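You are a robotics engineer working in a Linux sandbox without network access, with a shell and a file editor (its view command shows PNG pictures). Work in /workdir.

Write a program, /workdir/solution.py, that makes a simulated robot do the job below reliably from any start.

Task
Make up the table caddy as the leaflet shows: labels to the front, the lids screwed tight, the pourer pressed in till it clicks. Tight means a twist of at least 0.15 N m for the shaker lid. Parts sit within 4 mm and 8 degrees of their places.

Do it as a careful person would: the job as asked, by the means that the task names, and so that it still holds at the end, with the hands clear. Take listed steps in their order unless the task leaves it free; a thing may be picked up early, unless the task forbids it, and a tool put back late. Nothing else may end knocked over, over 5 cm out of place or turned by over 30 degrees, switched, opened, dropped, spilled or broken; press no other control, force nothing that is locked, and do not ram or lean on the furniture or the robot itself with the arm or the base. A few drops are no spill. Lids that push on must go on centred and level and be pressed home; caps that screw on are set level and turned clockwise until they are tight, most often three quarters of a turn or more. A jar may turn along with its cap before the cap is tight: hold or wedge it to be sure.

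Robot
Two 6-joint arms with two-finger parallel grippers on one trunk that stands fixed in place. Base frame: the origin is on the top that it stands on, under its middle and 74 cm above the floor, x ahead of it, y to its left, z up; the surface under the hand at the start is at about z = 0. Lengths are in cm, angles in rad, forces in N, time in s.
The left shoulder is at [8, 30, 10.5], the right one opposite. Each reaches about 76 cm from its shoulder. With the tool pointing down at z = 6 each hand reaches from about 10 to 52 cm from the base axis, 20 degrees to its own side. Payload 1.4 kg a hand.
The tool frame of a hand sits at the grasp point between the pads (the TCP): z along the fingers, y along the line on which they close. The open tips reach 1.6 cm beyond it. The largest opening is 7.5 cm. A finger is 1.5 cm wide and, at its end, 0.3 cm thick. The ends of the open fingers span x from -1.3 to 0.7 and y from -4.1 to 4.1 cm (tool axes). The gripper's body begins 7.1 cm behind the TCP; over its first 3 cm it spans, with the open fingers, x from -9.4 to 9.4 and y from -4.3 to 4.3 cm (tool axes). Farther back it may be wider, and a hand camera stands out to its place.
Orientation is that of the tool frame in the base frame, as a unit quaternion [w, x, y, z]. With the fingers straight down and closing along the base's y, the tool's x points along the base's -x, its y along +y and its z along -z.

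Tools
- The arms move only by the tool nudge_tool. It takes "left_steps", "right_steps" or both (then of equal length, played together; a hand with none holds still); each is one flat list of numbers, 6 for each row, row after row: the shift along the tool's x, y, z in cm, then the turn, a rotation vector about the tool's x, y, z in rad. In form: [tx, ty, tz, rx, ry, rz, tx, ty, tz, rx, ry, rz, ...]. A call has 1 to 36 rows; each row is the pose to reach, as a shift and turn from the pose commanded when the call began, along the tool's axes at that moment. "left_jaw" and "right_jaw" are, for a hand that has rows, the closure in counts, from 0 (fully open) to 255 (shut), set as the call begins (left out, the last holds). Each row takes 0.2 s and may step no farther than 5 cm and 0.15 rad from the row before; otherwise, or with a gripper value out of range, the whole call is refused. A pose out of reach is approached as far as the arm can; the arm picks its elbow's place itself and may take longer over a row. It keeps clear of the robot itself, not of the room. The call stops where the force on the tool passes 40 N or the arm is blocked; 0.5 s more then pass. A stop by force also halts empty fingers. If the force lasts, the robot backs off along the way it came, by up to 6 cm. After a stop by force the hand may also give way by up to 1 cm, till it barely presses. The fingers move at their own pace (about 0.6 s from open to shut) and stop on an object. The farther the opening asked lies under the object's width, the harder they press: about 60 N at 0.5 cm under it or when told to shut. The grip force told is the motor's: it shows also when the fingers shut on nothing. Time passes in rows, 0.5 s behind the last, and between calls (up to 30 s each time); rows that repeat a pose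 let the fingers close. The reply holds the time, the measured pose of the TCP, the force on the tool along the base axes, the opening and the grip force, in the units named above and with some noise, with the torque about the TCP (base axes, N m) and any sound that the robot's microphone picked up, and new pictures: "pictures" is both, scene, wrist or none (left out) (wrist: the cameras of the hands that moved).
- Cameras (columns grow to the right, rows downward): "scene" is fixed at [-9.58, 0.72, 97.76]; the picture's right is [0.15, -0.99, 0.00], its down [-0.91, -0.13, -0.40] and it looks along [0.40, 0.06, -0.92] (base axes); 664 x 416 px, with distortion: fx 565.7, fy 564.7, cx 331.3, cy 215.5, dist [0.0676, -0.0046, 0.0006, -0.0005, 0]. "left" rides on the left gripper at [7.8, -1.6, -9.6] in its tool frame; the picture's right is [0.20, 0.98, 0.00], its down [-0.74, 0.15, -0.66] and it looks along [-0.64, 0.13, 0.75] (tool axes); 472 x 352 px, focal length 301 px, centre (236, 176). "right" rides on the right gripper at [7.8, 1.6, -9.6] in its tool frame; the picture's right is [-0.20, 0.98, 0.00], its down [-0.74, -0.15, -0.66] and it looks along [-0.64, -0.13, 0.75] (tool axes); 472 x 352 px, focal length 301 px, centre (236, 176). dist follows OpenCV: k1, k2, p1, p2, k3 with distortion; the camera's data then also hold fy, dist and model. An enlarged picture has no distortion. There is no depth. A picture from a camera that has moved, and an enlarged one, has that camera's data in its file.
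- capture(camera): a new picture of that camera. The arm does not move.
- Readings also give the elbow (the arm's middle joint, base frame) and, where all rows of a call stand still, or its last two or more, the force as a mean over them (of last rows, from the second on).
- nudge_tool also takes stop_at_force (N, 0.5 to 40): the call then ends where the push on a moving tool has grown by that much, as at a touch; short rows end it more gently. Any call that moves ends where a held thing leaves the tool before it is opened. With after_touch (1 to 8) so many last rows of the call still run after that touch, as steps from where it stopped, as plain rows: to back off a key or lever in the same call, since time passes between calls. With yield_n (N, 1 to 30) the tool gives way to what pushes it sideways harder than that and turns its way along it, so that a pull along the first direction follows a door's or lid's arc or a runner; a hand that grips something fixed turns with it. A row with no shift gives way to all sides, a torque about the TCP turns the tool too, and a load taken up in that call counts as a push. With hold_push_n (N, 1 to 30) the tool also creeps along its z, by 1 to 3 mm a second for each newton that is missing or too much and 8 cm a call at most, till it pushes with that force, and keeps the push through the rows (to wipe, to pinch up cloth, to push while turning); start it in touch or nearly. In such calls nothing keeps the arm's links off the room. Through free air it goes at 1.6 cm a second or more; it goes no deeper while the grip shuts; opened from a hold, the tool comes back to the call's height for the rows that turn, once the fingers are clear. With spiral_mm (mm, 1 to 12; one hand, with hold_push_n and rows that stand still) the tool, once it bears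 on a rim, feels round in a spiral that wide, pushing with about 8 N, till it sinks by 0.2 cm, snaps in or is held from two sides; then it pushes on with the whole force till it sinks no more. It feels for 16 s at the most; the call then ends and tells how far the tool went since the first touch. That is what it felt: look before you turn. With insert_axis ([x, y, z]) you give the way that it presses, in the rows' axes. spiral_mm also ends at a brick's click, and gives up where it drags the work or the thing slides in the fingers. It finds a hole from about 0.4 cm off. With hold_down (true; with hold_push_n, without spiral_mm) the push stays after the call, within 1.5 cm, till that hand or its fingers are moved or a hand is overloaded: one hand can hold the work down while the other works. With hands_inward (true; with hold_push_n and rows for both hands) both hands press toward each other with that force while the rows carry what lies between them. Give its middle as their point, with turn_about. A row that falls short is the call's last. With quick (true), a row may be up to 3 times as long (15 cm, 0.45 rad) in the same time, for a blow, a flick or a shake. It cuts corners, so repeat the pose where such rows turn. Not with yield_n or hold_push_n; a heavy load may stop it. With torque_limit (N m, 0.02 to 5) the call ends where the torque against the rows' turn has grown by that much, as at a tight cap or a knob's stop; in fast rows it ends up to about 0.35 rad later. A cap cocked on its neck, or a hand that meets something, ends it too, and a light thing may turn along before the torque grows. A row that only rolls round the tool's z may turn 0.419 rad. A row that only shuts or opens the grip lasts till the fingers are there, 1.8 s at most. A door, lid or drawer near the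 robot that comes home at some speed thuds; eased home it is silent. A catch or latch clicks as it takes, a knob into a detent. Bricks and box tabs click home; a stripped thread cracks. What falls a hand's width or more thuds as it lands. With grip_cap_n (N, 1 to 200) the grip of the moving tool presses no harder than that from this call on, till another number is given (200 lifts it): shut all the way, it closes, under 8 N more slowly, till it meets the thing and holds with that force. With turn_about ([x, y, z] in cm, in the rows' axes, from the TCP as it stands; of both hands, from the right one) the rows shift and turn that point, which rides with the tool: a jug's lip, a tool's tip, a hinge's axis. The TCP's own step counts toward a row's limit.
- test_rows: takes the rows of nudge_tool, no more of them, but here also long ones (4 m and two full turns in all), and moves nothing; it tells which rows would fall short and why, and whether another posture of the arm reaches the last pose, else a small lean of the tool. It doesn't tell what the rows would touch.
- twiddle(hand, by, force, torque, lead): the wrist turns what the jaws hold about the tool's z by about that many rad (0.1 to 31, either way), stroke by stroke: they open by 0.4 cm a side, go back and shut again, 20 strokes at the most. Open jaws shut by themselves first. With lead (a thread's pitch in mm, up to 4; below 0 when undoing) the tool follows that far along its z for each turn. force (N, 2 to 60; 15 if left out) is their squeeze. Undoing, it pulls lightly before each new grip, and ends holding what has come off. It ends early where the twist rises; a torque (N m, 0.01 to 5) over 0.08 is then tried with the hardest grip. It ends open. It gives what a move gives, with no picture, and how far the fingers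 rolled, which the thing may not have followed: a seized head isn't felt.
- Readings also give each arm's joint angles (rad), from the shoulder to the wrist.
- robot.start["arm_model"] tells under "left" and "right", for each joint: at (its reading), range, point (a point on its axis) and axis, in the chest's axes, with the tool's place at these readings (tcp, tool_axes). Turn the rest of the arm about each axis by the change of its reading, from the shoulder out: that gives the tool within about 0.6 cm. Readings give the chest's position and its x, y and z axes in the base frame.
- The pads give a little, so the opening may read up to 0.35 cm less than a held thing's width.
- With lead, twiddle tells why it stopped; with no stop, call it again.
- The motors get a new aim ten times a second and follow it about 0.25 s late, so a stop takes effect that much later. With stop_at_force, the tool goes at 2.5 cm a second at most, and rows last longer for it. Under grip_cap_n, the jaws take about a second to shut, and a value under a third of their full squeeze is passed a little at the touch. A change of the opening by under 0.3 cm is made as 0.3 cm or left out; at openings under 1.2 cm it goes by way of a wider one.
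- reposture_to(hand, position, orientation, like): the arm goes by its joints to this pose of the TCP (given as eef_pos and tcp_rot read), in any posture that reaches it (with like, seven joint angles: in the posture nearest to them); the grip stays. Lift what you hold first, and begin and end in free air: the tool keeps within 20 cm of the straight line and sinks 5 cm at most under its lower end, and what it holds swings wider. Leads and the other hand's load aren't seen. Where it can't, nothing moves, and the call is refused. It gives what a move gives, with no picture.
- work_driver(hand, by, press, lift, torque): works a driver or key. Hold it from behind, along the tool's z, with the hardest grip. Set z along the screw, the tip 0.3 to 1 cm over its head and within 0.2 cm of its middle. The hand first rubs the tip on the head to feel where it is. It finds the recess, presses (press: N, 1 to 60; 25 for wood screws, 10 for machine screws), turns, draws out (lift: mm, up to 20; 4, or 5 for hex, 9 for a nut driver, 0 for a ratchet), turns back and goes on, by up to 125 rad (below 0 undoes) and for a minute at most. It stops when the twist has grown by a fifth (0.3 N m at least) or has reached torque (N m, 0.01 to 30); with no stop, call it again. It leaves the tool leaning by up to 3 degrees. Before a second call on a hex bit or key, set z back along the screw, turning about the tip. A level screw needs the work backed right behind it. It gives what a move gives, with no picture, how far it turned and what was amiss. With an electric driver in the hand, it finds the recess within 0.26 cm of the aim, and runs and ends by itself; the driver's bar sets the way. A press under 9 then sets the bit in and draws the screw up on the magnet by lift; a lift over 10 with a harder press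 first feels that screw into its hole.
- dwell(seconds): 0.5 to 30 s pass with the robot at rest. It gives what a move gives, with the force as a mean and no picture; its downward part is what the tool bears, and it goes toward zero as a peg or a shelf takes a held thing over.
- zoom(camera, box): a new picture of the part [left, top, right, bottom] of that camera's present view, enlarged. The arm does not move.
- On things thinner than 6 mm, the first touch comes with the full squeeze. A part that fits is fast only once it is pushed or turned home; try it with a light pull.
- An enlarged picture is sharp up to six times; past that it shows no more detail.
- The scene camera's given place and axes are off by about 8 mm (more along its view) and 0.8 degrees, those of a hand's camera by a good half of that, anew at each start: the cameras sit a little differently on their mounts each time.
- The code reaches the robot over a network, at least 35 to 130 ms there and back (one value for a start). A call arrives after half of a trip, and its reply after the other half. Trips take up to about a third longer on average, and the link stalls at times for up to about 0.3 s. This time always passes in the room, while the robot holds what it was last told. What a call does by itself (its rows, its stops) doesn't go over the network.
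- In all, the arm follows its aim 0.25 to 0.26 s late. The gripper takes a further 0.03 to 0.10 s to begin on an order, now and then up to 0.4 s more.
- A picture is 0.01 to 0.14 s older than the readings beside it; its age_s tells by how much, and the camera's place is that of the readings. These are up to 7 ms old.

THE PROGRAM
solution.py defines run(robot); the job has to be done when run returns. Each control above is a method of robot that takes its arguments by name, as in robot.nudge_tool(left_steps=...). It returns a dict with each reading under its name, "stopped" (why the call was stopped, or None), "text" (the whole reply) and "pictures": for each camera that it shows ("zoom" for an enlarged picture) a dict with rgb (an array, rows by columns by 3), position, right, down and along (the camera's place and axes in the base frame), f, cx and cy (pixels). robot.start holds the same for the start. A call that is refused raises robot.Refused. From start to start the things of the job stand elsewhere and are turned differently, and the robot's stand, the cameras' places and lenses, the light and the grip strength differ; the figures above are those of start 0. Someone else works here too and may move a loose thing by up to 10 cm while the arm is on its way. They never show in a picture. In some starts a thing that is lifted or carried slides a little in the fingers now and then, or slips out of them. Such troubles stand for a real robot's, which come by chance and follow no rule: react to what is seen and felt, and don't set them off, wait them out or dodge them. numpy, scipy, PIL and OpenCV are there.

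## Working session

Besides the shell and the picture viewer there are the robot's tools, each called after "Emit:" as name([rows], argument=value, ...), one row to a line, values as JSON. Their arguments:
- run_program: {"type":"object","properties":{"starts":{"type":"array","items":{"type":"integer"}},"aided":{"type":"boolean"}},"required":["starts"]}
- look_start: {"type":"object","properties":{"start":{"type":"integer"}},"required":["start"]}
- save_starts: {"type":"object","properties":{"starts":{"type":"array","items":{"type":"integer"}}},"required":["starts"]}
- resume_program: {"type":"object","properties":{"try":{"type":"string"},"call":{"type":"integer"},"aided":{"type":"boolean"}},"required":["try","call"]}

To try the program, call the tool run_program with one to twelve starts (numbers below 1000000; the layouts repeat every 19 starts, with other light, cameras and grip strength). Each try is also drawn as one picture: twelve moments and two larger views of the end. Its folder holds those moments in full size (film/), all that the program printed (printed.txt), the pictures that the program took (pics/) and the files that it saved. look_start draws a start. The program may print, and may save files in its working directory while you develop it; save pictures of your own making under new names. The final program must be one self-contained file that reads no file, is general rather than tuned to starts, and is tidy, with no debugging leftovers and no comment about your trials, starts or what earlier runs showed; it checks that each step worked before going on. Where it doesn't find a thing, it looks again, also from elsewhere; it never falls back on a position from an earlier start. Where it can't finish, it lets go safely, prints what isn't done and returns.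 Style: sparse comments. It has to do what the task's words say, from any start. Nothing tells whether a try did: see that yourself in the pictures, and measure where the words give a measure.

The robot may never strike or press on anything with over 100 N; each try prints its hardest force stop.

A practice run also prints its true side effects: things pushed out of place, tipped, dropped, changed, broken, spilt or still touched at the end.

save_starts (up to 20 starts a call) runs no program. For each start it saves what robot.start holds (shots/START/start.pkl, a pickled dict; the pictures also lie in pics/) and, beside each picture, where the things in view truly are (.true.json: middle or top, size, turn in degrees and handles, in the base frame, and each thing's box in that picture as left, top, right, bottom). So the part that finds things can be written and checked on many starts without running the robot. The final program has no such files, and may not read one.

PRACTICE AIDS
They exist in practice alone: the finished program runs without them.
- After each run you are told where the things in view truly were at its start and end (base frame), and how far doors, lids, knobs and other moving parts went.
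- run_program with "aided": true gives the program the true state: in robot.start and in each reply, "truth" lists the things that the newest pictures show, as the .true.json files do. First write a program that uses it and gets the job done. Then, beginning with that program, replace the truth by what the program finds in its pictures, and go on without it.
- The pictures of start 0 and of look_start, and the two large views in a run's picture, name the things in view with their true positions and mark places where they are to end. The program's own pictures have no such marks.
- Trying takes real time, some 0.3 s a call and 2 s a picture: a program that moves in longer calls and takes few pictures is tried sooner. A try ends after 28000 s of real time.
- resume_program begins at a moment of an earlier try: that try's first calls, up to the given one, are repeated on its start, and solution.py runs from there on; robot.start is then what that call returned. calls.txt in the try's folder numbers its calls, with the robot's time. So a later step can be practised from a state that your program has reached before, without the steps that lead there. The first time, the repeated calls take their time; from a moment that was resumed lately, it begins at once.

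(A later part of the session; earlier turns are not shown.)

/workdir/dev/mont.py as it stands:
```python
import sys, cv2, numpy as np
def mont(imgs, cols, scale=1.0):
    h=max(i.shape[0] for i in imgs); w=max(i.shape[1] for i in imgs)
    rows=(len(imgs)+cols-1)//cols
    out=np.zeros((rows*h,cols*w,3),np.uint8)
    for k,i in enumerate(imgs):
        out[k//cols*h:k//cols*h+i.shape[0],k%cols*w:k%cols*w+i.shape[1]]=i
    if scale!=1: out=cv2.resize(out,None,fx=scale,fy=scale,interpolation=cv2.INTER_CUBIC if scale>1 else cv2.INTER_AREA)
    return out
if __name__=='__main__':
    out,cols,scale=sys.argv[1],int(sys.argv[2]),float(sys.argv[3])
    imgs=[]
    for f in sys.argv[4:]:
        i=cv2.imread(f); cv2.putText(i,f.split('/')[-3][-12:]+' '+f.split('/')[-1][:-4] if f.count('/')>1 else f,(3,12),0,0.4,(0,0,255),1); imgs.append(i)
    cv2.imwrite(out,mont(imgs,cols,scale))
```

```bash
cd /workdir && cat src/b_vision.py src/c_shapes.py dev/common.py dev/c1.py
```

```text
from a_geom import *  # BUILD
from scipy.spatial import ConvexHull


# ---------------------------------------------------------------- shapes

def loft(rings, n=32):
    """Corners of a body with rounded-square sections, each given as (height, half width[, corner radius])."""
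    a = (np.arange(n) + 0.5) * 2 * np.pi / n
    way = np.c_[np.cos(a), np.sin(a)]
    out = []
    for z, half, *corner in rings:
        r = corner[0] if corner else half
        out.append(np.c_[np.sign(way) * (half - r) + way * r, np.full(n, z)])
    return np.concatenate(out)


def block(lo, hi):
    return grid(*zip(lo, hi))


def faces_of(corners):
    return np.unique(ConvexHull(corners).equations.round(5), axis=0)


def hidden(P, eye, faces, slack=0.03):
    """Whether a convex body lies between the points and the eye."""
    depth = P @ faces[:, :3].T + faces[:, 3] + slack
    rate = (eye - P) @ faces[:, :3].T
    t = -depth / np.where(np.abs(rate) < 1e-9, 1e-9, rate)
    enter = np.where(rate <= -1e-9, t, 0.0).max(1)
    leave = np.where(rate > -1e-9, t, 1.0).min(1)
    return np.maximum(enter, 0) < np.minimum(leave, 1)


class Shape:
    """The edges that a thing shows in a picture, as sample points, and the convex bodies that hide them."""

    def __init__(self, step):
        self.step, self.bodies = step, []
        self.P, self.D, self.N = np.zeros((0, 3)), np.zeros((0, 3)), np.zeros((0, 2, 3))
        self.crease, self.weight = np.zeros(0, bool), np.zeros(0)

    def edge(self, a, b, normals, crease, weight):
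        a, b = np.asarray(a, float), np.asarray(b, float)
        n = max(1, round(norm(b - a) / self.step))
        self.P = np.r_[self.P, a + np.outer((np.arange(n) + 0.5) / n, b - a)]
        self.D = np.r_[self.D, np.tile(unit(b - a), (n, 1))]
        self.N = np.r_[self.N, np.tile(normals, (n, 1, 1))]
        self.crease = np.r_[self.crease, [crease] * n]
        self.weight = np.r_[self.weight, [weight * min(1.0, norm(b - a) / self.step)] * n]

    def line(self, points, closed=True, facing=(0, 0, 0), weight=1.0):
        points = list(points)
        for a, b in zip(points, points[1:] + points[:closed]):
            self.edge(a, b, np.array([facing, facing], float), True, weight)
        return self

    def body(self, corners, opaque=True, weight=1.0, crease=0.5):
        hull = ConvexHull(corners)
        for i, others in enumerate(hull.neighbors):
            for k, j in enumerate(others):
                normals = hull.equations[[i, j], :3]
                bend = np.arccos(min(1.0, normals[0] @ normals[1]))
                if i < j and bend > 0.01:
                    self.edge(*corners[np.delete(hull.simplices[i], k)], normals, bend > crease, weight)
        return self.screen(corners) if opaque else self

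    def screen(self, corners):
        self.bodies.append(faces_of(corners))
        return self

    def facing(self, eye):
        front = ((eye[..., None, :] - self.P)[..., None, :] * self.N).sum(-1) >= 0
        return np.where(self.crease, front.any(-1), front[..., 0] != front[..., 1])

    def seen(self, eye):
        index = np.flatnonzero(self.facing(eye))
        for faces in self.bodies:
            index = index[~hidden(self.P[index], eye, faces)]
        return index


# ---------------------------------------------------------------- pictures

class Shot:
    """A picture, the pose of its camera, and what is known to stand in its way."""

    def __init__(self, picture, T):
        self.rgb, self.T = np.asarray(picture["rgb"]), T
        self.f, self.c = float(picture["f"]), np.array([picture["cx"], picture["cy"]]) - 0.5
        self.size = np.array(self.rgb.shape[1::-1])
        self.smooth = cv2.GaussianBlur(self.rgb.astype(np.float32), (0, 0), 0.7)
        self.covered = np.zeros(self.rgb.shape[:2], np.uint8)
        self.screens, self.cache = [], {}

    @property
    def eye(self):
        return self.T[:3, 3]

    def pixels(self, Q):
        return Q[..., :2] / np.maximum(Q[..., 2:], 0.5) * self.f + self.c

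    def project(self, P):
        return self.pixels(apply(inv(self.T), P))

    def rays(self, uv):
        return unit(np.c_[(uv - self.c) / self.f, np.ones(len(uv))] @ self.T[:3, :3].T)

    def at(self, image, uv):
        i = np.clip(np.rint(uv), 0, self.size - 1).astype(int)
        return image[i[..., 1], i[..., 0]]

    def sample(self, image, uv):
        uv = uv.astype(np.float32)
        return cv2.remap(image, uv[..., 0], uv[..., 1], cv2.INTER_LINEAR, borderMode=cv2.BORDER_REPLICATE)

    def open_at(self, uv):
        return ((uv > 2) & (uv < self.size - 3)).all(-1) & (self.at(self.covered, uv) == 0)

    def cover(self, corners, grow):
        """Marks the outline of a convex body, given in the camera's frame, as hidden."""
        corners = corners[corners[:, 2] > 0.5]
        hull = cv2.convexHull(np.clip(self.pixels(corners), -9000, 9000).astype(np.int32))
        cv2.fillConvexPoly(self.covered, hull, 1)
        cv2.polylines(self.covered, [hull], True, 1, max(1, int(2 * grow * self.f)))

    def clear(self, P, but=None):
        free = np.ones(len(P), bool)
        for owner, T, faces in self.screens:
            if owner is not but:
                free &= ~hidden(apply(inv(T), P), apply(inv(T), self.eye), faces, 0.0)
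        return free

    def edge_maps(self, blur):
        """For twelve directions, how clearly an edge runs across them near each pixel."""
        if "edges" not in self.cache:
            image = np.log(self.smooth + 20)
            gx, gy = cv2.Sobel(image, -1, 1, 0) / 8, cv2.Sobel(image, -1, 0, 1) / 8
            xx, xy, yy = (gx * gx).sum(2), (gx * gy).sum(2), (gy * gy).sum(2)
            maps = []
            for c, s in zip(np.cos(np.arange(12) * np.pi / 12).tolist(), np.sin(np.arange(12) * np.pi / 12).tolist()):
                energy = np.maximum(c * c * xx + 2 * c * s * xy + s * s * yy, 0)
                maps.append(np.sqrt(energy) / (np.sqrt(energy) + 0.04) * (energy / (xx + yy + 1e-9)) ** 3)
            self.cache["edges"] = maps
        if blur not in self.cache:
            disc = cv2.getStructuringElement(cv2.MORPH_ELLIPSE, (2 * blur + 1,) * 2)
            maps = np.array([cv2.GaussianBlur(cv2.dilate(m, disc), (0, 0), blur) for m in self.cache["edges"]])
            self.cache[blur] = ((maps - 0.8 * maps.mean(0)) * (self.covered == 0)).astype(np.float16)
        return self.cache[blur]

    def edges_across(self, uv, normal, reach):
        """Offsets and strengths of the edges met along each normal."""
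        steps = np.arange(-reach - 1, reach + 1.01, 0.5)
        line = uv[:, None] + normal[:, None] * steps[:, None]
        along = (normal[:, ::-1] * (-1, 1))[:, None]
        profile = sum(self.sample(self.smooth, line + k * along) for k in (-2, -1, 0, 1, 2)) / 5
        slope = norm(profile[:, 2:] - profile[:, :-2], axis=2)
        a, b, c = slope[:, :-2], slope[:, 1:-1], slope[:, 2:]
        peak = (b >= a) & (b > c)
        contrast = peak * b / (profile[:, 2:-2].mean(2) + 20)
        return steps[2:-2] + peak * 0.25 * (a - c) / np.minimum(a - 2 * b + c, -1e-9), contrast / (contrast + 0.04)


def image_normals(Q, D):
    t = unit(D[..., :2] * Q[..., 2:] - Q[..., :2] * D[..., 2:])
    return t[..., ::-1] * (-1, 1)


def edge_scores(shape, poses, shot, blur, most=120):
    """For many poses at once: the summed agreement with the picture's edges, and the amount in view."""
    maps, M = shot.edge_maps(blur), inv(shot.T) @ poses
    eyes = inv(M)[:, :3, 3]
    index = shape.seen(eyes.mean(0)) if eyes.std(0).max() < 6 else np.flatnonzero(shape.crease)
    total = shape.weight[index].sum()
    index = index[::len(index) // most + 1]
    weight = shape.weight[index] * total / max(shape.weight[index].sum(), 1e-9)
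    score, amount = [], []
    for part in np.array_split(M, len(M) // 2000 + 1):
        Q = apply(part, shape.P[index])
        uv, n = shot.pixels(Q), image_normals(Q, shape.D[index] @ np.swapaxes(part[:, :3, :3], 1, 2))
        w = shot.open_at(uv) * (Q[..., 2] > 1) * weight
        i = np.clip(np.rint(uv), 0, shot.size - 1).astype(int)
        way = np.rint(np.arctan2(n[..., 1], n[..., 0]) * 12 / np.pi).astype(int) % 12
        score.append((maps[way, i[..., 1], i[..., 0]] * w).sum(1))
        amount.append(w.sum(1))
    return np.concatenate(score), np.concatenate(amount)


@dataclass
class Fit:
    T: np.ndarray
    score: float = 0.0
    amount: float = 0.0
    info: np.ndarray = field(default_factory=lambda: np.zeros((6, 6)))

    @property
    def support(self):
        return self.score / max(self.amount, 1e-9)


def stiffness(*sigmas):
    return np.diag(1.0 / np.square(sigmas))


def fit_edges(shape, T, shots, prior, widths=(4, 3, 2, 1.4, 1, 0.8), play=0.0, anchor=None, owner=None):
    """Draws a shape's pose onto the edges in the shots.

    prior is the information that holds it to the anchor pose; each shot may be off sideways by about play.
    """
    anchor = T if anchor is None else anchor
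    size = 6 + 2 * len(shots)
    slips, result = np.zeros(size - 6), Fit(T)
    hold = np.zeros((size, size))
    hold[:6, :6] = prior
    hold[6:, 6:] = np.diag(np.repeat([(norm(s.eye - T[:3, 3]) / s.f / max(play, 1e-4)) ** 2 for s in shots], 2))
    for width in widths:
        rows = []
        for k, shot in enumerate(shots):
            M = inv(shot.T) @ T
            index = shape.seen(inv(M)[:3, 3])
            Q = apply(M, shape.P[index])
            uv = shot.pixels(Q) + slips[2 * k:2 * k + 2]
            keep = shot.open_at(uv) & (Q[:, 2] > 1) & shot.clear(apply(T, shape.P[index]), owner)
            if keep.sum() < 4:
                continue
            index, Q, uv = index[keep], Q[keep], uv[keep]
            n = image_normals(Q, shape.D[index] @ M[:3, :3].T)
            g = (shot.f / Q[:, 2:] * np.c_[n, -(n * Q[:, :2]).sum(1) / Q[:, 2]]) @ M[:3, :3]
            J = np.zeros((len(n), size))
            J[:, :6], J[:, 6 + 2 * k:8 + 2 * k] = np.c_[g, np.cross(shape.P[index], g)], n
            rows.append((J, *shot.edges_across(uv, n, int(3 * width) + 1), shape.weight[index]))
        if not rows:
            return Fit(T)
        J, offset, strength, weight = (np.concatenate(part) for part in zip(*rows))
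        away, x = np.r_[untwist(inv(anchor) @ T), slips], np.zeros(size)
        for _ in range(4):
            w = strength * np.exp(-0.5 * ((offset - (J @ x)[:, None]) / width) ** 2)
            best = w.argmax(1)[:, None]
            w, miss = np.take_along_axis(w, best, 1)[:, 0], np.take_along_axis(offset, best, 1)[:, 0]
            H = J.T @ (J * (weight * w * w)[:, None]) / width ** 2
            x = np.linalg.solve(H + hold, J.T @ (weight * w * w * miss) / width ** 2 - hold @ away)
        T, slips = T @ twist(x[:6]), slips + x[6:]
        result = Fit(T, float(weight @ w), float(weight.sum()), H[:6, :6])
    return result


def sweep(shape, T, shot, reach):
    """Poses of the shape, near T, that suit a shot whose camera may point wrongly by up to reach (rad)."""
    centre = apply(inv(shot.T) @ T, shape.P.mean(0))
    aim = twist(np.r_[0, 0, 0, unit(np.cross(UP, centre)) * np.arccos(unit(centre)[2])])
    poses, step = T[None], 5 / shot.f
    for blur, turns, rolls, depths in ((3, np.arange(-reach, reach + step, step), (-0.07, 0, 0.07), (0,)),
                                       (1, np.arange(-3, 4) * 0.4 * step, (-0.03, 0, 0.03), (-1, 0, 1))):
        moves = shot.T @ aim @ twist(grid([0], [0], depths, turns, turns, rolls)) @ inv(shot.T @ aim)
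        picked = []
        for start in poses:
            tried = moves @ start
            picked += list(tried[distinct(tried[:, :3, 3], edge_scores(shape, tried, shot, blur)[0], 1.0,
                                          4 if len(poses) == 1 else 1)])
        poses = np.array(picked)
    return poses


def distinct(points, scores, gap, count):
    """Indices of the best-scoring points that lie at least gap apart."""
    scores, out = np.array(scores, float), []
    while len(out) < count and np.isfinite(scores).any():
        out.append(int(np.nanargmax(scores)))
        scores[norm(points - points[out[-1]], axis=1) < gap] = -np.inf
    return out
from b_vision import *  # BUILD


# ---------------------------------------------------------------- the things

POCKETS = {"cheese": 11.7, "chilli": 3.9, "oregano": -3.9, "oil": -11.7}
POCKET_X, POCKET_HALF, CADDY_FLOOR, CADDY_TOP = -1.4, 2.43, 0.8, 3.0
SLOT = np.array([3.76, 0.0, 4.58])


def rectangle(x, y, z, dx, dy):
    return [(x - dx, y - dy, z), (x + dx, y - dy, z), (x + dx, y + dy, z), (x - dx, y + dy, z)]


def caddy_shape():
    shape, half, ridge = Shape(0.7), POCKET_HALF, SLOT[2]
    section = [(-5, 0), (-5, CADDY_TOP), (2.4, CADDY_TOP), (2.4, ridge), (5, ridge), (5, 0)]
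    for x, z in section:
        shape.line([(x, -15.5, z), (x, 15.5, z)], closed=False)
    for y in (-15.5, 15.5):
        shape.line([(x, y, z) for x, z in section])
    for y in POCKETS.values():
        shape.line(rectangle(POCKET_X, y, CADDY_TOP, half, half))
        shape.line(rectangle(POCKET_X, y, CADDY_FLOOR, half, half))
        shape.line([(-5, y + dy, z) for z, dy, _ in rectangle(1.75, 0, 0, 0.85, 2.63)], facing=(-1, 0, 0))
    shape.line(rectangle(*SLOT, 0.29, 1.08))
    walls = [-15.5] + sorted(y + s * half for y in POCKETS.values() for s in (-1, 1)) + [15.5]
    for a, b in zip(walls[::2], walls[1::2]):
        shape.screen(block((-5, a, 0), (5, b, CADDY_TOP)))
    for x0, x1, top in ((-5, 5, CADDY_FLOOR), (-5, POCKET_X - half, CADDY_TOP), (POCKET_X + half, 5, CADDY_TOP),
                        (2.4, 5, ridge)):
        shape.screen(block((x0, -15.5, 0), (x1, 15.5, top)))
    return shape


CADDY = caddy_shape()


def finger_corners(opening):
    """Corners of convex pieces that enclose the fingers and the palm, in the tool frame."""
    profile = [(1.62, -0.8, 0.3), (-1.5, -3.6, 0.8), (-4.0, -6.3, 1.75), (-6.0, -10.2, 2.7), (-7.2, -10.2, 2.7)]
    pieces = [block((-10, -opening / 2 - 2.7, -9), (0.9, opening / 2 + 2.7, -6.5))]
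    for s, pair in itertools.product((-1, 1), zip(profile, profile[1:])):
        pieces.append(np.array([(x, s * (opening / 2 + y), z) for z, back, thick in pair
                                for x in (back, 0.75) for y in (0, thick)]))
    return pieces
import sys,pickle,glob,time; sys.path[:0]=['/workdir/src','/workdir/dev']
from c_shapes import *
from mont import mont
np.set_printoptions(precision=2,suppress=True,linewidth=200)
RUNS=sorted(glob.glob('/workdir/runs/00[67]_start*'),key=lambda s:int(s.split('start')[1]))
def quat(q): return Rotation.from_quat([q[1],q[2],q[3],q[0]]).as_matrix()
def read_pose(r,h): return pose(quat(r[h+'_tcp_rot']),r[h+'_eef_pos'])
def cam_pose(p): return pose(Rotation.from_matrix(np.c_[p['right'],p['down'],p['along']]).as_matrix(),p['position'])
def draw(shot,items,sc=1,im=None):
    if im is None: im=cv2.resize(shot.rgb[:,:,::-1],None,fx=sc,fy=sc,interpolation=cv2.INTER_CUBIC)
    for shape,T,*col in items:
        i=shape.seen(apply(inv(T),shot.eye)); P=apply(T,shape.P[i]); uv=shot.project(P); ok=shot.open_at(uv)&(apply(inv(shot.T),P)[:,2]>1)
        for p in uv[ok]: cv2.circle(im,tuple(np.round(((p+.5)*sc-.5)*16).astype(int).tolist()),10,col[0] if col else (255,0,255),-1,cv2.LINE_AA,4)
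    return im
from common import *
from multiprocessing import Pool
def one(run):
    L=pickle.load(open(run+'/log.pkl','rb')); c=[t['centre'] for t in L[0]['things'] if t['name']=='table caddy'][0]; Tc=shift([c[0],c[1],0]); out=[]
    for i,e in enumerate(L):
        if i==0 or e['tag'] not in('cal','finger'): continue
        h=e['h']; mount=inv(read_pose(e['r'],h))@cam_pose(e['pic']); s=Shot(e['pic'],cam_pose(e['pic']))
        for p in finger_corners(e['r'][h+'_opening']): s.cover(apply(inv(mount),p),0.05)
        if e['tag']=='finger' and e['r'][h+'_opening']>1: continue
        fits=[fit_edges(CADDY,T,[s],stiffness(2,2,2,.1,.1,.1)) for T in sweep(CADDY,Tc,s,0.16)]; f=max(fits,key=lambda f:f.score)
        out.append(dict(i=i,h=h,fit=f,true=Tc@inv(f.T)@s.T,given=s.T,Tc=Tc,path=e['path'],read=read_pose(e['r'],h)))
    print(run[-8:],' '.join('%.0f/%.2f'%(o['fit'].amount,o['fit'].support) for o in out),flush=True)
    return run,out
cv2.setNumThreads(1)
with Pool(2) as p: pickle.dump(dict(p.map(one,RUNS)),open('/workdir/v/c1.pkl','wb'))
```

```bash
cd /workdir && cat dev/gather.py dev/t6.py dev/show.py dev/lay.py dev/mont.py
```

```text
import pickle
LOG=[]
def slim(r):
    o={k:v for k,v in r.items() if k not in('pictures','text')}
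    o['pictures']={c:dict(p) for c,p in r.get('pictures',{}).items()}
    return o
def quat(q): return Rotation.from_quat([q[1],q[2],q[3],q[0]]).as_matrix()
def read_pose(r,h): return pose(quat(r[h+'_tcp_rot']),r[h+'_eef_pos'])
def cam_pose(p): return pose(Rotation.from_matrix(np.c_[p['right'],p['down'],p['along']]).as_matrix(),p['position'])
class A:
    def __init__(s,robot,h):
        s.robot=robot; s.h=h; s.base=shift([6,30*SIDES[h],0]); s.cmd=read_pose(robot.start,h); s.q=backward(inv(s.base)@s.cmd); s.r=robot.start
        s.mount=inv(s.cmd)@cam_pose(robot.start['pictures'][h]); s.path=[s.q]
    def fk(s,q): return s.base@forward(q)[0]
    def rows(s,Ts,**kw):
        for i in range(0,len(Ts),36):
            ch=np.array(Ts[i:i+36]); rows=untwist(inv(s.cmd)@ch).ravel().tolist()
            s.r=s.robot.nudge_tool(**{s.h+'_steps':rows},**kw); s.cmd=ch[-1]
            if s.r['stopped']: print('STOP',s.r['stopped'])
    def goq(s,q,**kw):
        n=2; q=np.array(q,float)
        while True:
            Q=s.q+(q-s.q)*np.linspace(0,1,n+1)[:,None]; Ts=s.fk(Q); d,a=apart(Ts[:-1],Ts[1:])
            if d.max()<3.5 and a.max()<0.14: break
            n+=1
        s.rows(list(Ts[1:])+[Ts[-1]],**kw); s.q=q; s.path.append(q)
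    def shot(s,tag,box=None):
        r=s.robot.capture(camera=s.h) if box is None else s.robot.zoom(camera=s.h,box=[float(b) for b in box])
        p=list(r['pictures'].values())[0]; LOG.append(dict(tag=tag,h=s.h,pic=dict(p),r=slim(s.r),path=list(s.path),truth=r.get('truth'))); return p
def run(robot):
    st=robot.start; LOG.append(slim(st)); rng=np.random.default_rng(int(abs(st['pictures']['scene']['position'][0])*100))
    arms={h:A(robot,h) for h in SIDES}
    for h,a in arms.items():
        for z,p in((14.5,0),(18,-.15),(22,-.3),(26,-.45)):
            T=a.cmd.copy() if z==14.5 else T; p0=a.cmd[:3,3]; yaw=a.q[0]
            if z==14.5: R0=a.cmd[:3,:3]
            for pp in np.arange(p,-1,-.03):
                T=pose(rot(2,yaw)@rot(1,pp)@rot(2,-yaw)@R0,[p0[0],p0[1],z]); q=backward(inv(a.base)@T)
                if room_to_limits(q)>0: break
            a.goq(q)
        a.park=np.array([0.9*SIDES[h],-0.5,0.0,-0.25,0,0]); a.goq(a.park,**{h+'_jaw':255})
    things=[]
    def note(tr):
        for t in tr or []:
            if not any(t['name']==u['name'] and norm(np.subtract(t['centre'],u['centre']))<1 for u in things): things.append(t)
    note(st['truth']); r=robot.capture(camera='scene'); note(r['truth']); LOG.append(dict(tag='scene',pic=dict(r['pictures']['scene']),truth=r['truth']))
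    c=np.array([t['centre'] for t in things if t['name']=='table caddy'][0])
    for h,a in arms.items():
        sd=SIDES[h]; S=hand_spheres(sd,0.0)[::3]
        Q=rng.uniform([-1.5,-0.8,-0.9,-1.6,-1.2,-2],[1.5,1.1,0.9,-0.06,1.2,2],(150000,6)); T=a.fk(Q); p=T[:,:3,3]
        k=(p[:,2]>9)&(p[:,2]<36)&(p[:,0]>14)&(p[:,0]<46)&(p[:,1]*sd>-14)&(T[:,2,2]<-0.55); Q=Q[k];T=T[k]
        def safe(Q):
            T=a.fk(Q); W=apply(T,S[:,:3]); low=W[...,2]-S[:,3]
            mid=(np.abs(W[...,1]-c[1])<12)&(W[...,0]<c[0]+4)
            return ((low>np.where(mid,9,18))&((W[...,0]+S[:,3]<45+0.3*(low-5))|(low>30))&(W[...,0]>9)).all(-1)
        k=safe(Q); Q=Q[k];T=T[k]; C=T@a.mount; Ci=inv(C)
        def vis(P,m=8):
            X=apply(Ci,P); uv=X[...,:2]/np.maximum(X[...,2:],.1)*301+[236,176]
            return (X[...,2]>1)&(uv[...,0]>m)&(uv[...,0]<472-m)&(uv[...,1]>m)&(uv[...,1]<300)&((uv[...,1]<100)|(np.abs(uv[...,0]-236)>20+(uv[...,1]-100)*0.6)),norm(X,axis=-1),uv
        todo=[]
        v,d,_=vis(c*[1,1,0]+grid([-5,5],[-14,-5,5,14],[3])); good=np.where((v.mean(1)>0.7)&(d.mean(1)<38))[0]; sel=[good[0]]
        for _ in range(11):
            dd=np.min([norm((Q[good]-Q[j])*[1,1,1,1.5,1.5,.6],axis=1) for j in sel],0); sel.append(good[dd.argmax()])
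        todo+=[('cal',i,None) for i in sel[1:]]
        G=grid(np.arange(14,62,4),c[1]+sd*np.arange(12,58,4),[3]); v,d,_=vis(G); el=(C[:,None,2,3]-3)/d; cov=np.zeros(len(G)); w=v*(d<52)*(el>0.5)*np.minimum(1,35/d)
        for _ in range(5):
            i=(w*0.4**cov).sum(1).argmax(); cov+=w[i]>0; todo.append(('survey',i,None))
        for t in things:
            if t['name'] in('napkin','table caddy','caddy leaflet','sign rest') or 'board' in t['name'] or 'size' not in t or t['centre'][2]<0 or (t['centre'][1]-c[1])*sd<0: continue
            R=max(t['size'])/2; P=np.array(t['centre'])+grid([-1,1],[-1,1],[-1,1])*R*0.55; v,d,uv=vis(P); good=np.where(v.all(1)&(d.mean(1)<max(30,np.percentile(d.mean(1)[v.all(1)],5))))[0]; sel=[]
            dirs=unit(C[good,:3,3]-t['centre'])
            for j in range(1 if 'lid' in t['name'] else 2):
                sc=-d[good].mean(1)/25+rng.normal(size=len(good))*.1+(norm(dirs-sel[0],axis=1) if sel else 0); i=sc.argmax(); sel.append(dirs[i]); i=good[i]
                m=uv[i].mean(0); hw=R*1.35/d[i].mean()*301+24; todo.append((t['name'],i,np.clip([m[0]-hw,m[1]-hw,m[0]+hw,m[1]+hw],0,[472,352,472,352])))
        def link(q0,q1): return safe(q0+(q1-q0)*np.linspace(0,1,25)[:,None]).all()
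        def goto(q):
            if not link(a.q,q):
                for j in np.argsort(norm(Q-a.q,axis=1)+norm(Q-q,axis=1)-T[:,2,3]*0.1)[:400]:
                    if link(a.q,Q[j]) and link(Q[j],q): a.goq(Q[j]); break
                else: print('no path'); return False
            a.goq(q); return True
        a.goq([0.2*sd,-0.4,0.0,-0.25,0,0]); fing=False
        while todo:
            j=int(np.argmin([norm(Q[i]-a.q) for _,i,_ in todo])); tag,i,box=todo.pop(j)
            if not goto(Q[i]): continue
            a.shot(tag)
            if box is not None: a.shot('zoom '+tag,box)
        goto(np.array([0.2*sd,-0.4,0.0,-0.25,0,0]))
        a.goq([-0.1*sd,-0.3,0.05,-0.07,-0.6*sd,1.5*sd])
        for jaw in (0,90,170,255):
            a.rows([a.cmd]*4,**{h+'_jaw':jaw}); a.shot('finger')
        a.goq(a.park)
    for e in LOG[1:]: note(e.get('truth'))
    LOG[0]['things']=things
    pickle.dump(LOG,open('log.pkl','wb'))
import sys; sys.path.insert(0,'dev')
from trk import *
import pickle
from scipy.optimize import least_squares
np.set_printoptions(precision=2,suppress=True,linewidth=180)
O=pickle.load(open(sys.argv[1],'rb'))
def grav(k,q):
    T,p,a=k.chain(q); coms=[p[1],(p[1]+p[2])/2,(p[2]+p[3])/2,p[4],p[5],xf(T,np.array([-3.,0,-10]))]; m=[0.2,1.47,1.0,0.47,0.4,0.9]
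    return np.array([sum(np.cross(coms[j]-p[i],[0,0,-0.0981*m[j]])@a[i] for j in range(i,6)) for i in range(6)])
for run in sorted({o['run'] for o in O}):
  for h in ['left','right']:
    oo=[o for o in O if o['run']==run and o['h']==h]; k=Kin(oo[0]['st'],h)
    C=[inv(k.fk(o['q']))@o['T0'] for o in oo]; G=np.array([grav(k,o['q']) for o in oo])
    qq=np.array([o['q'] for o in oo]); sg=np.zeros_like(qq); sg[1:14]=np.sign(np.diff(qq[:14],axis=0))
    for j in range(6): 
        sg[14+2*j]=sg[13+2*j] if j else np.sign(qq[7]-qq[13]); sg[14+2*j,j]=-1; sg[15+2*j]=sg[14+2*j]; sg[15+2*j,j]=1
    for name,use in [('off',(0,0,0,0)),('off+base',(0,0,1,0)),('off+grav',(1,0,0,0)),('off+grav+bl',(1,1,0,0)),('all',(1,1,1,0)),('off+grav+bl+gain',(1,1,0,1))]:
        def res(x,raw=False):
            r=[]
            for o,c,g,s in zip(oo,C,G,sg):
                Tm=twist(x[24:30]*use[2])@k.fk(o['q']+x[:6]+use[0]*x[12:18]*g+use[1]*x[18:24]*s+use[3]*x[30:36]*(o['q']-qq.mean(0)))@c@twist(x[6:12])
                E=inv(Tm@pose(None,(0,0,20)))@o['v'].T@pose(None,(0,0,20)); r.append(np.r_[E[:3,3],logr(E[:3,:3])*57.3])
            if raw: return np.array(r)
            return np.r_[(np.array(r)/[.05,.05,.05,.15,.15,.15]).ravel(),x/np.r_[[.05]*6,[.3]*3,[.01]*3,[.01]*6,[.01]*6,[.5]*3,[.02]*3,[.02]*6]]
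        s=least_squares(res,np.zeros(36)); x=s.x
        print(run,h,name,'rms',res(x,True)[:14].std(0),'off',np.degrees(x[:6]),'cam',x[6:9],np.degrees(x[9:12]))
        if name=='all': print('     grav',np.degrees(x[12:18]),'bl',np.degrees(x[18:24]),'base',x[24:27],np.degrees(x[27:30]))
        if 'gain' in name: print('     gain',x[30:36]*100)
import sys,pickle,cv2,numpy as np; sys.path.insert(0,'dev')
from mont import mont
# show.py out cols scale pattern runs...
ims=[]
for run in sys.argv[5:]:
    L=pickle.load(open(f'runs/{run}/log.pkl','rb'))
    for i,e in enumerate(L):
        if i and any(e['tag'].startswith(p) for p in sys.argv[4].split(',')):
            im=e['pic']['rgb'][:,:,::-1].copy(); cv2.putText(im,f"{run[-7:]} {i} {e['tag']} f{e['pic']['f']:.0f}",(3,12),0,.45,(0,0,255)); ims.append(im)
cv2.imwrite(sys.argv[1],mont(ims,int(sys.argv[2]),float(sys.argv[3])))
import json,sys,pickle,glob
for s in map(int,sys.argv[1:]):
    T={}
    for c in ['scene','left','right']:
        for t in json.load(open(f'shots/{s}/pics/000_{c}.true.json'))['things']:
            T[(t['name'],tuple(t['centre']))]=t
    d=pickle.load(open(f'shots/{s}/start.pkl','rb'))
    print('==',s,'L',d['left_eef_pos'],d['left_tcp_rot'],'R',d['right_eef_pos'],d['right_tcp_rot'],'cam',d['pictures']['scene']['position'],d['pictures']['scene']['f'])
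    for k,t in sorted(T.items()):
        if 'size' in t: print('  ',t['name'],t['centre'],'y',t['yaw'],'t',t['tilt'],t['foot_top_z'], {a:b for a,b in t.items() if a not in('name','centre','yaw','tilt','foot_top_z','box','size')} or '')
import sys, cv2, numpy as np
def mont(imgs, cols, scale=1.0):
    h=max(i.shape[0] for i in imgs); w=max(i.shape[1] for i in imgs)
    rows=(len(imgs)+cols-1)//cols
    out=np.zeros((rows*h,cols*w,3),np.uint8)
    for k,i in enumerate(imgs):
        out[k//cols*h:k//cols*h+i.shape[0],k%cols*w:k%cols*w+i.shape[1]]=i
    if scale!=1: out=cv2.resize(out,None,fx=scale,fy=scale,interpolation=cv2.INTER_CUBIC if scale>1 else cv2.INTER_AREA)
    return out
if __name__=='__main__':
    out,cols,scale=sys.argv[1],int(sys.argv[2]),float(sys.argv[3])
    imgs=[]
    for f in sys.argv[4:]:
        i=cv2.imread(f); cv2.putText(i,f.split('/')[-3][-12:]+' '+f.split('/')[-1][:-4] if f.count('/')>1 else f,(3,12),0,0.4,(0,0,255),1); imgs.append(i)
    cv2.imwrite(out,mont(imgs,cols,scale))
```

```bash
cd /workdir && ls v shots/0 shots/0/pics runs/007_start3 && python dev/lay.py 0 3 11 12 18 | cut -c1-200
```

```text
runs/007_start3:
calls.txt
film
film.png
log.pkl
pics
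printed.txt
solution.py

shots/0:
pics
start.pkl

shots/0/pics:
000_left.json
000_left.png
000_left.true.json
000_right.json
000_right.png
000_right.true.json
000_scene.json
000_scene.png
000_scene.true.json

v:
a.png
b.png
c1.pkl
cal1.pkl
cal1r.pkl
== 0 L [39.72, 29.61, 11.43] [-0.006, 0.001, 1.0, -0.003] R [39.77, -29.67, 11.95] [-0.016, 0.001, 1.0, 0.002] cam [-9.58  0.72 97.76] 565.7
   caddy leaflet [57.2, 15.5, 13.3] y -91.0 t 0 [0.0, 26.5] 
   cheese shaker [36.9, 29.6, 4.9] y 37.0 t 0 [0.8, 9.0] 
   chilli shaker [18.9, 28.4, 4.9] y -161.0 t 0 [0.8, 9.0] 
   grey parts board [31.7, -25.0, 1.1] y -90.0 t 0 [0.0, 2.3] 
   oil cruet [44.6, -26.4, 7.1] y 28.0 t 0 [0.8, 13.4] 
   oil pourer [24.2, -29.5, 4.1] y -90.0 t 0 [0.9, 7.3] 
   oregano shaker [36.6, -16.8, 4.9] y 167.0 t 0 [0.8, 9.0] 
   shaker lid [23.7, -20.5, 1.7] y -90.0 t 0 [0.8, 2.7] 
   shaker lid [24.0, 21.4, 1.6] y 1.0 t 19 [0.0, 3.2] 
   shaker lid [25.7, 35.2, 1.7] y -90.0 t 0 [0.8, 2.7] 
   sign rest [31.2, -25.0, 2.6] y -90.0 t 0 [0.8, 4.3] 
   table caddy [32.7, 3.0, 2.5] y -90.0 t 0 [0.0, 5.0] 
   table number sign [31.5, -25.0, 8.4] y -90.0 t 2 [1.3, 15.5] 
   white parts board [31.7, 31.0, 0.4] y -90.0 t 0 [0.0, 0.8] 
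== 3 L [39.42, 29.68, 11.74] [-0.013, 0.0, 1.0, -0.002] R [39.53, -29.66, 12.21] [-0.016, 0.001, 1.0, 0.002] cam [  0.14 -22.36 109.03] 482.5
   caddy leaflet [56.7, 4.6, 13.3] y -90.0 t 0 [0.0, 26.5] 
   cheese shaker [34.8, 29.0, 4.9] y -148.0 t 0 [0.8, 9.0] 
   chilli shaker [32.6, 36.9, 4.9] y -71.0 t 0 [0.8, 9.0] 
   grey parts board [31.7, -20.0, 1.1] y -90.0 t 0 [0.0, 2.3] 
   oil cruet [41.6, -38.6, 2.3] y -1.0 t 90 [0.0, 4.7] 
   oil pourer [24.2, -24.5, 4.1] y -90.0 t 0 [0.9, 7.3] 
   oregano shaker [31.7, -27.8, 4.9] y 75.0 t 0 [0.8, 9.0] 
   shaker lid [23.7, -15.5, 1.7] y -90.0 t 0 [0.8, 2.7] 
   shaker lid [23.9, 33.6, 1.7] y -124.0 t 0 [0.8, 2.7] 
   shaker lid [25.7, 40.2, 1.7] y -90.0 t 0 [0.8, 2.7] 
   sign rest [31.2, -20.0, 2.6] y -90.0 t 0 [0.8, 4.3] 
   table caddy [32.7, 8.0, 2.5] y -90.0 t 0 [0.0, 5.0] 
   table number sign [31.2, -20.0, 8.4] y -90.0 t 0 [1.3, 15.5] 
   white parts board [31.7, 36.0, 0.4] y -90.0 t 0 [0.0, 0.8] 
== 11 L [39.65, 29.68, 11.79] [-0.008, 0.0, 1.0, -0.002] R [39.7, -29.9, 12.31] [-0.01, 0.003, 1.0, 0.002] cam [-33.69  73.93 156.28] 565.7
   caddy leaflet [62.2, -4.9, 13.3] y -90.0 t 0 [0.0, 26.5] 
   cheese shaker [41.2, 22.3, 4.9] y -177.0 t 0 [0.8, 9.0] 
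   chilli shaker [40.1, 36.4, 4.7] y 141.0 t 16 [-0.2, 9.5] 
   grey parts board [36.2, -30.0, 1.1] y -88.0 t 0 [0.0, 2.3] 
   oil cruet [36.1, -50.0, 2.4] y -77.0 t 90 [0.0, 4.7] 
   oil pourer [28.9, -34.8, 4.1] y -88.0 t 0 [0.9, 7.3] 
   oregano shaker [46.3, -23.0, 4.9] y -22.0 t 0 [0.8, 9.0] 
   shaker lid [28.1, -25.9, 1.7] y -88.0 t 0 [0.8, 2.7] 
   shaker lid [30.7, 30.2, 1.7] y -90.0 t 0 [0.8, 2.7] 
   sign rest [35.7, -30.1, 2.6] y -88.0 t 0 [0.8, 4.3] 
   table caddy [37.7, -2.0, 2.5] y -90.0 t 0 [0.0, 5.0] 
   table number sign [35.7, -30.1, 8.4] y -88.0 t 0 [1.3, 15.5] 
   white parts board [36.7, 26.0, 0.4] y -90.0 t 0 [0.0, 0.8] 
== 12 L [39.6, 29.66, 12.12] [-0.009, 0.0, 1.0, -0.003] R [39.74, -30.04, 12.59] [-0.005, 0.006, 1.0, -0.003] cam [-61.2  192.57  75.02] 565.7
   caddy leaflet [61.5, 5.8, 13.3] y -90.0 t 0 [0.0, 26.5] 
   cheese shaker [56.3, 39.5, 2.3] y -92.0 t 90 [0.0, 4.6] 
   chilli shaker [41.8, 34.1, 4.9] y -47.0 t 0 [0.8, 9.0] 
   grey parts board [36.2, -24.0, 1.1] y -93.0 t 0 [0.0, 2.3] 
   oil cruet [56.8, -31.0, 3.0] y -90.0 t 90 [-0.3, 6.2] 
   oil pourer [28.5, -28.1, 4.1] y -93.0 t 0 [0.9, 7.3] 
   oregano shaker [45.3, -22.2, 4.9] y 85.0 t 0 [0.8, 9.0] 
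   shaker lid [29.2, -20.9, 1.7] y -99.0 t 0 [0.8, 2.7] 
   shaker lid [30.7, 26.8, 1.7] y -90.0 t 0 [0.8, 2.7] 
   shaker lid [30.7, 35.2, 1.7] y -90.0 t 0 [0.8, 2.7] 
   sign rest [35.7, -24.0, 2.6] y -93.0 t 0 [0.8, 4.3] 
   table caddy [37.7, 3.0, 2.5] y -90.0 t 0 [0.0, 5.0] 
   table number sign [35.7, -24.0, 8.4] y -93.0 t 0 [1.3, 15.5] 
   white parts board [36.7, 31.0, 0.4] y -90.0 t 0 [0.0, 0.8] 
== 18 L [24.59, 49.0, 11.69] [-0.004, 0.0, 1.0, 0.004] R [39.6, -29.64, 12.29] [-0.013, -0.001, 1.0, 0.003] cam [-1.42 66.74 84.28] 429.1
   caddy leaflet [63.2, 8.0, 13.3] y -90.0 t 0 [0.0, 26.5] 
   cheese shaker [48.5, 27.8, 4.9] y -111.0 t 0 [0.8, 9.0] 
   chilli shaker [40.8, 46.5, 4.7] y -42.0 t 16 [-0.2, 9.5] 
   grey parts board [35.1, -20.2, 1.1] y -88.0 t 0 [0.0, 2.3] 
   oil cruet [57.1, -23.2, 3.0] y 89.0 t 90 [-0.3, 6.2] 
   oil pourer [26.5, -23.1, 2.0] y -80.0 t 90 [0.6, 3.5] 
   oregano shaker [42.2, -13.5, 4.9] y 33.0 t 0 [0.8, 9.0] 
   shaker lid [27.0, -16.0, 1.7] y -88.0 t 0 [0.8, 2.7] 
   shaker lid [30.2, 31.4, 1.7] y -88.0 t 0 [0.8, 2.7] 
   shaker lid [31.5, 43.5, 1.7] y -147.0 t 0 [0.8, 2.7] 
   sign rest [34.6, -20.2, 2.6] y -88.0 t 0 [0.8, 4.3] 
   table caddy [37.7, 8.0, 2.5] y -90.0 t 0 [0.0, 5.0] 
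   table number sign [34.6, -20.2, 8.4] y -88.0 t 0 [1.3, 15.5] 
   white parts board [36.0, 35.9, 0.4] y -88.0 t 0 [0.0, 0.8] 
```

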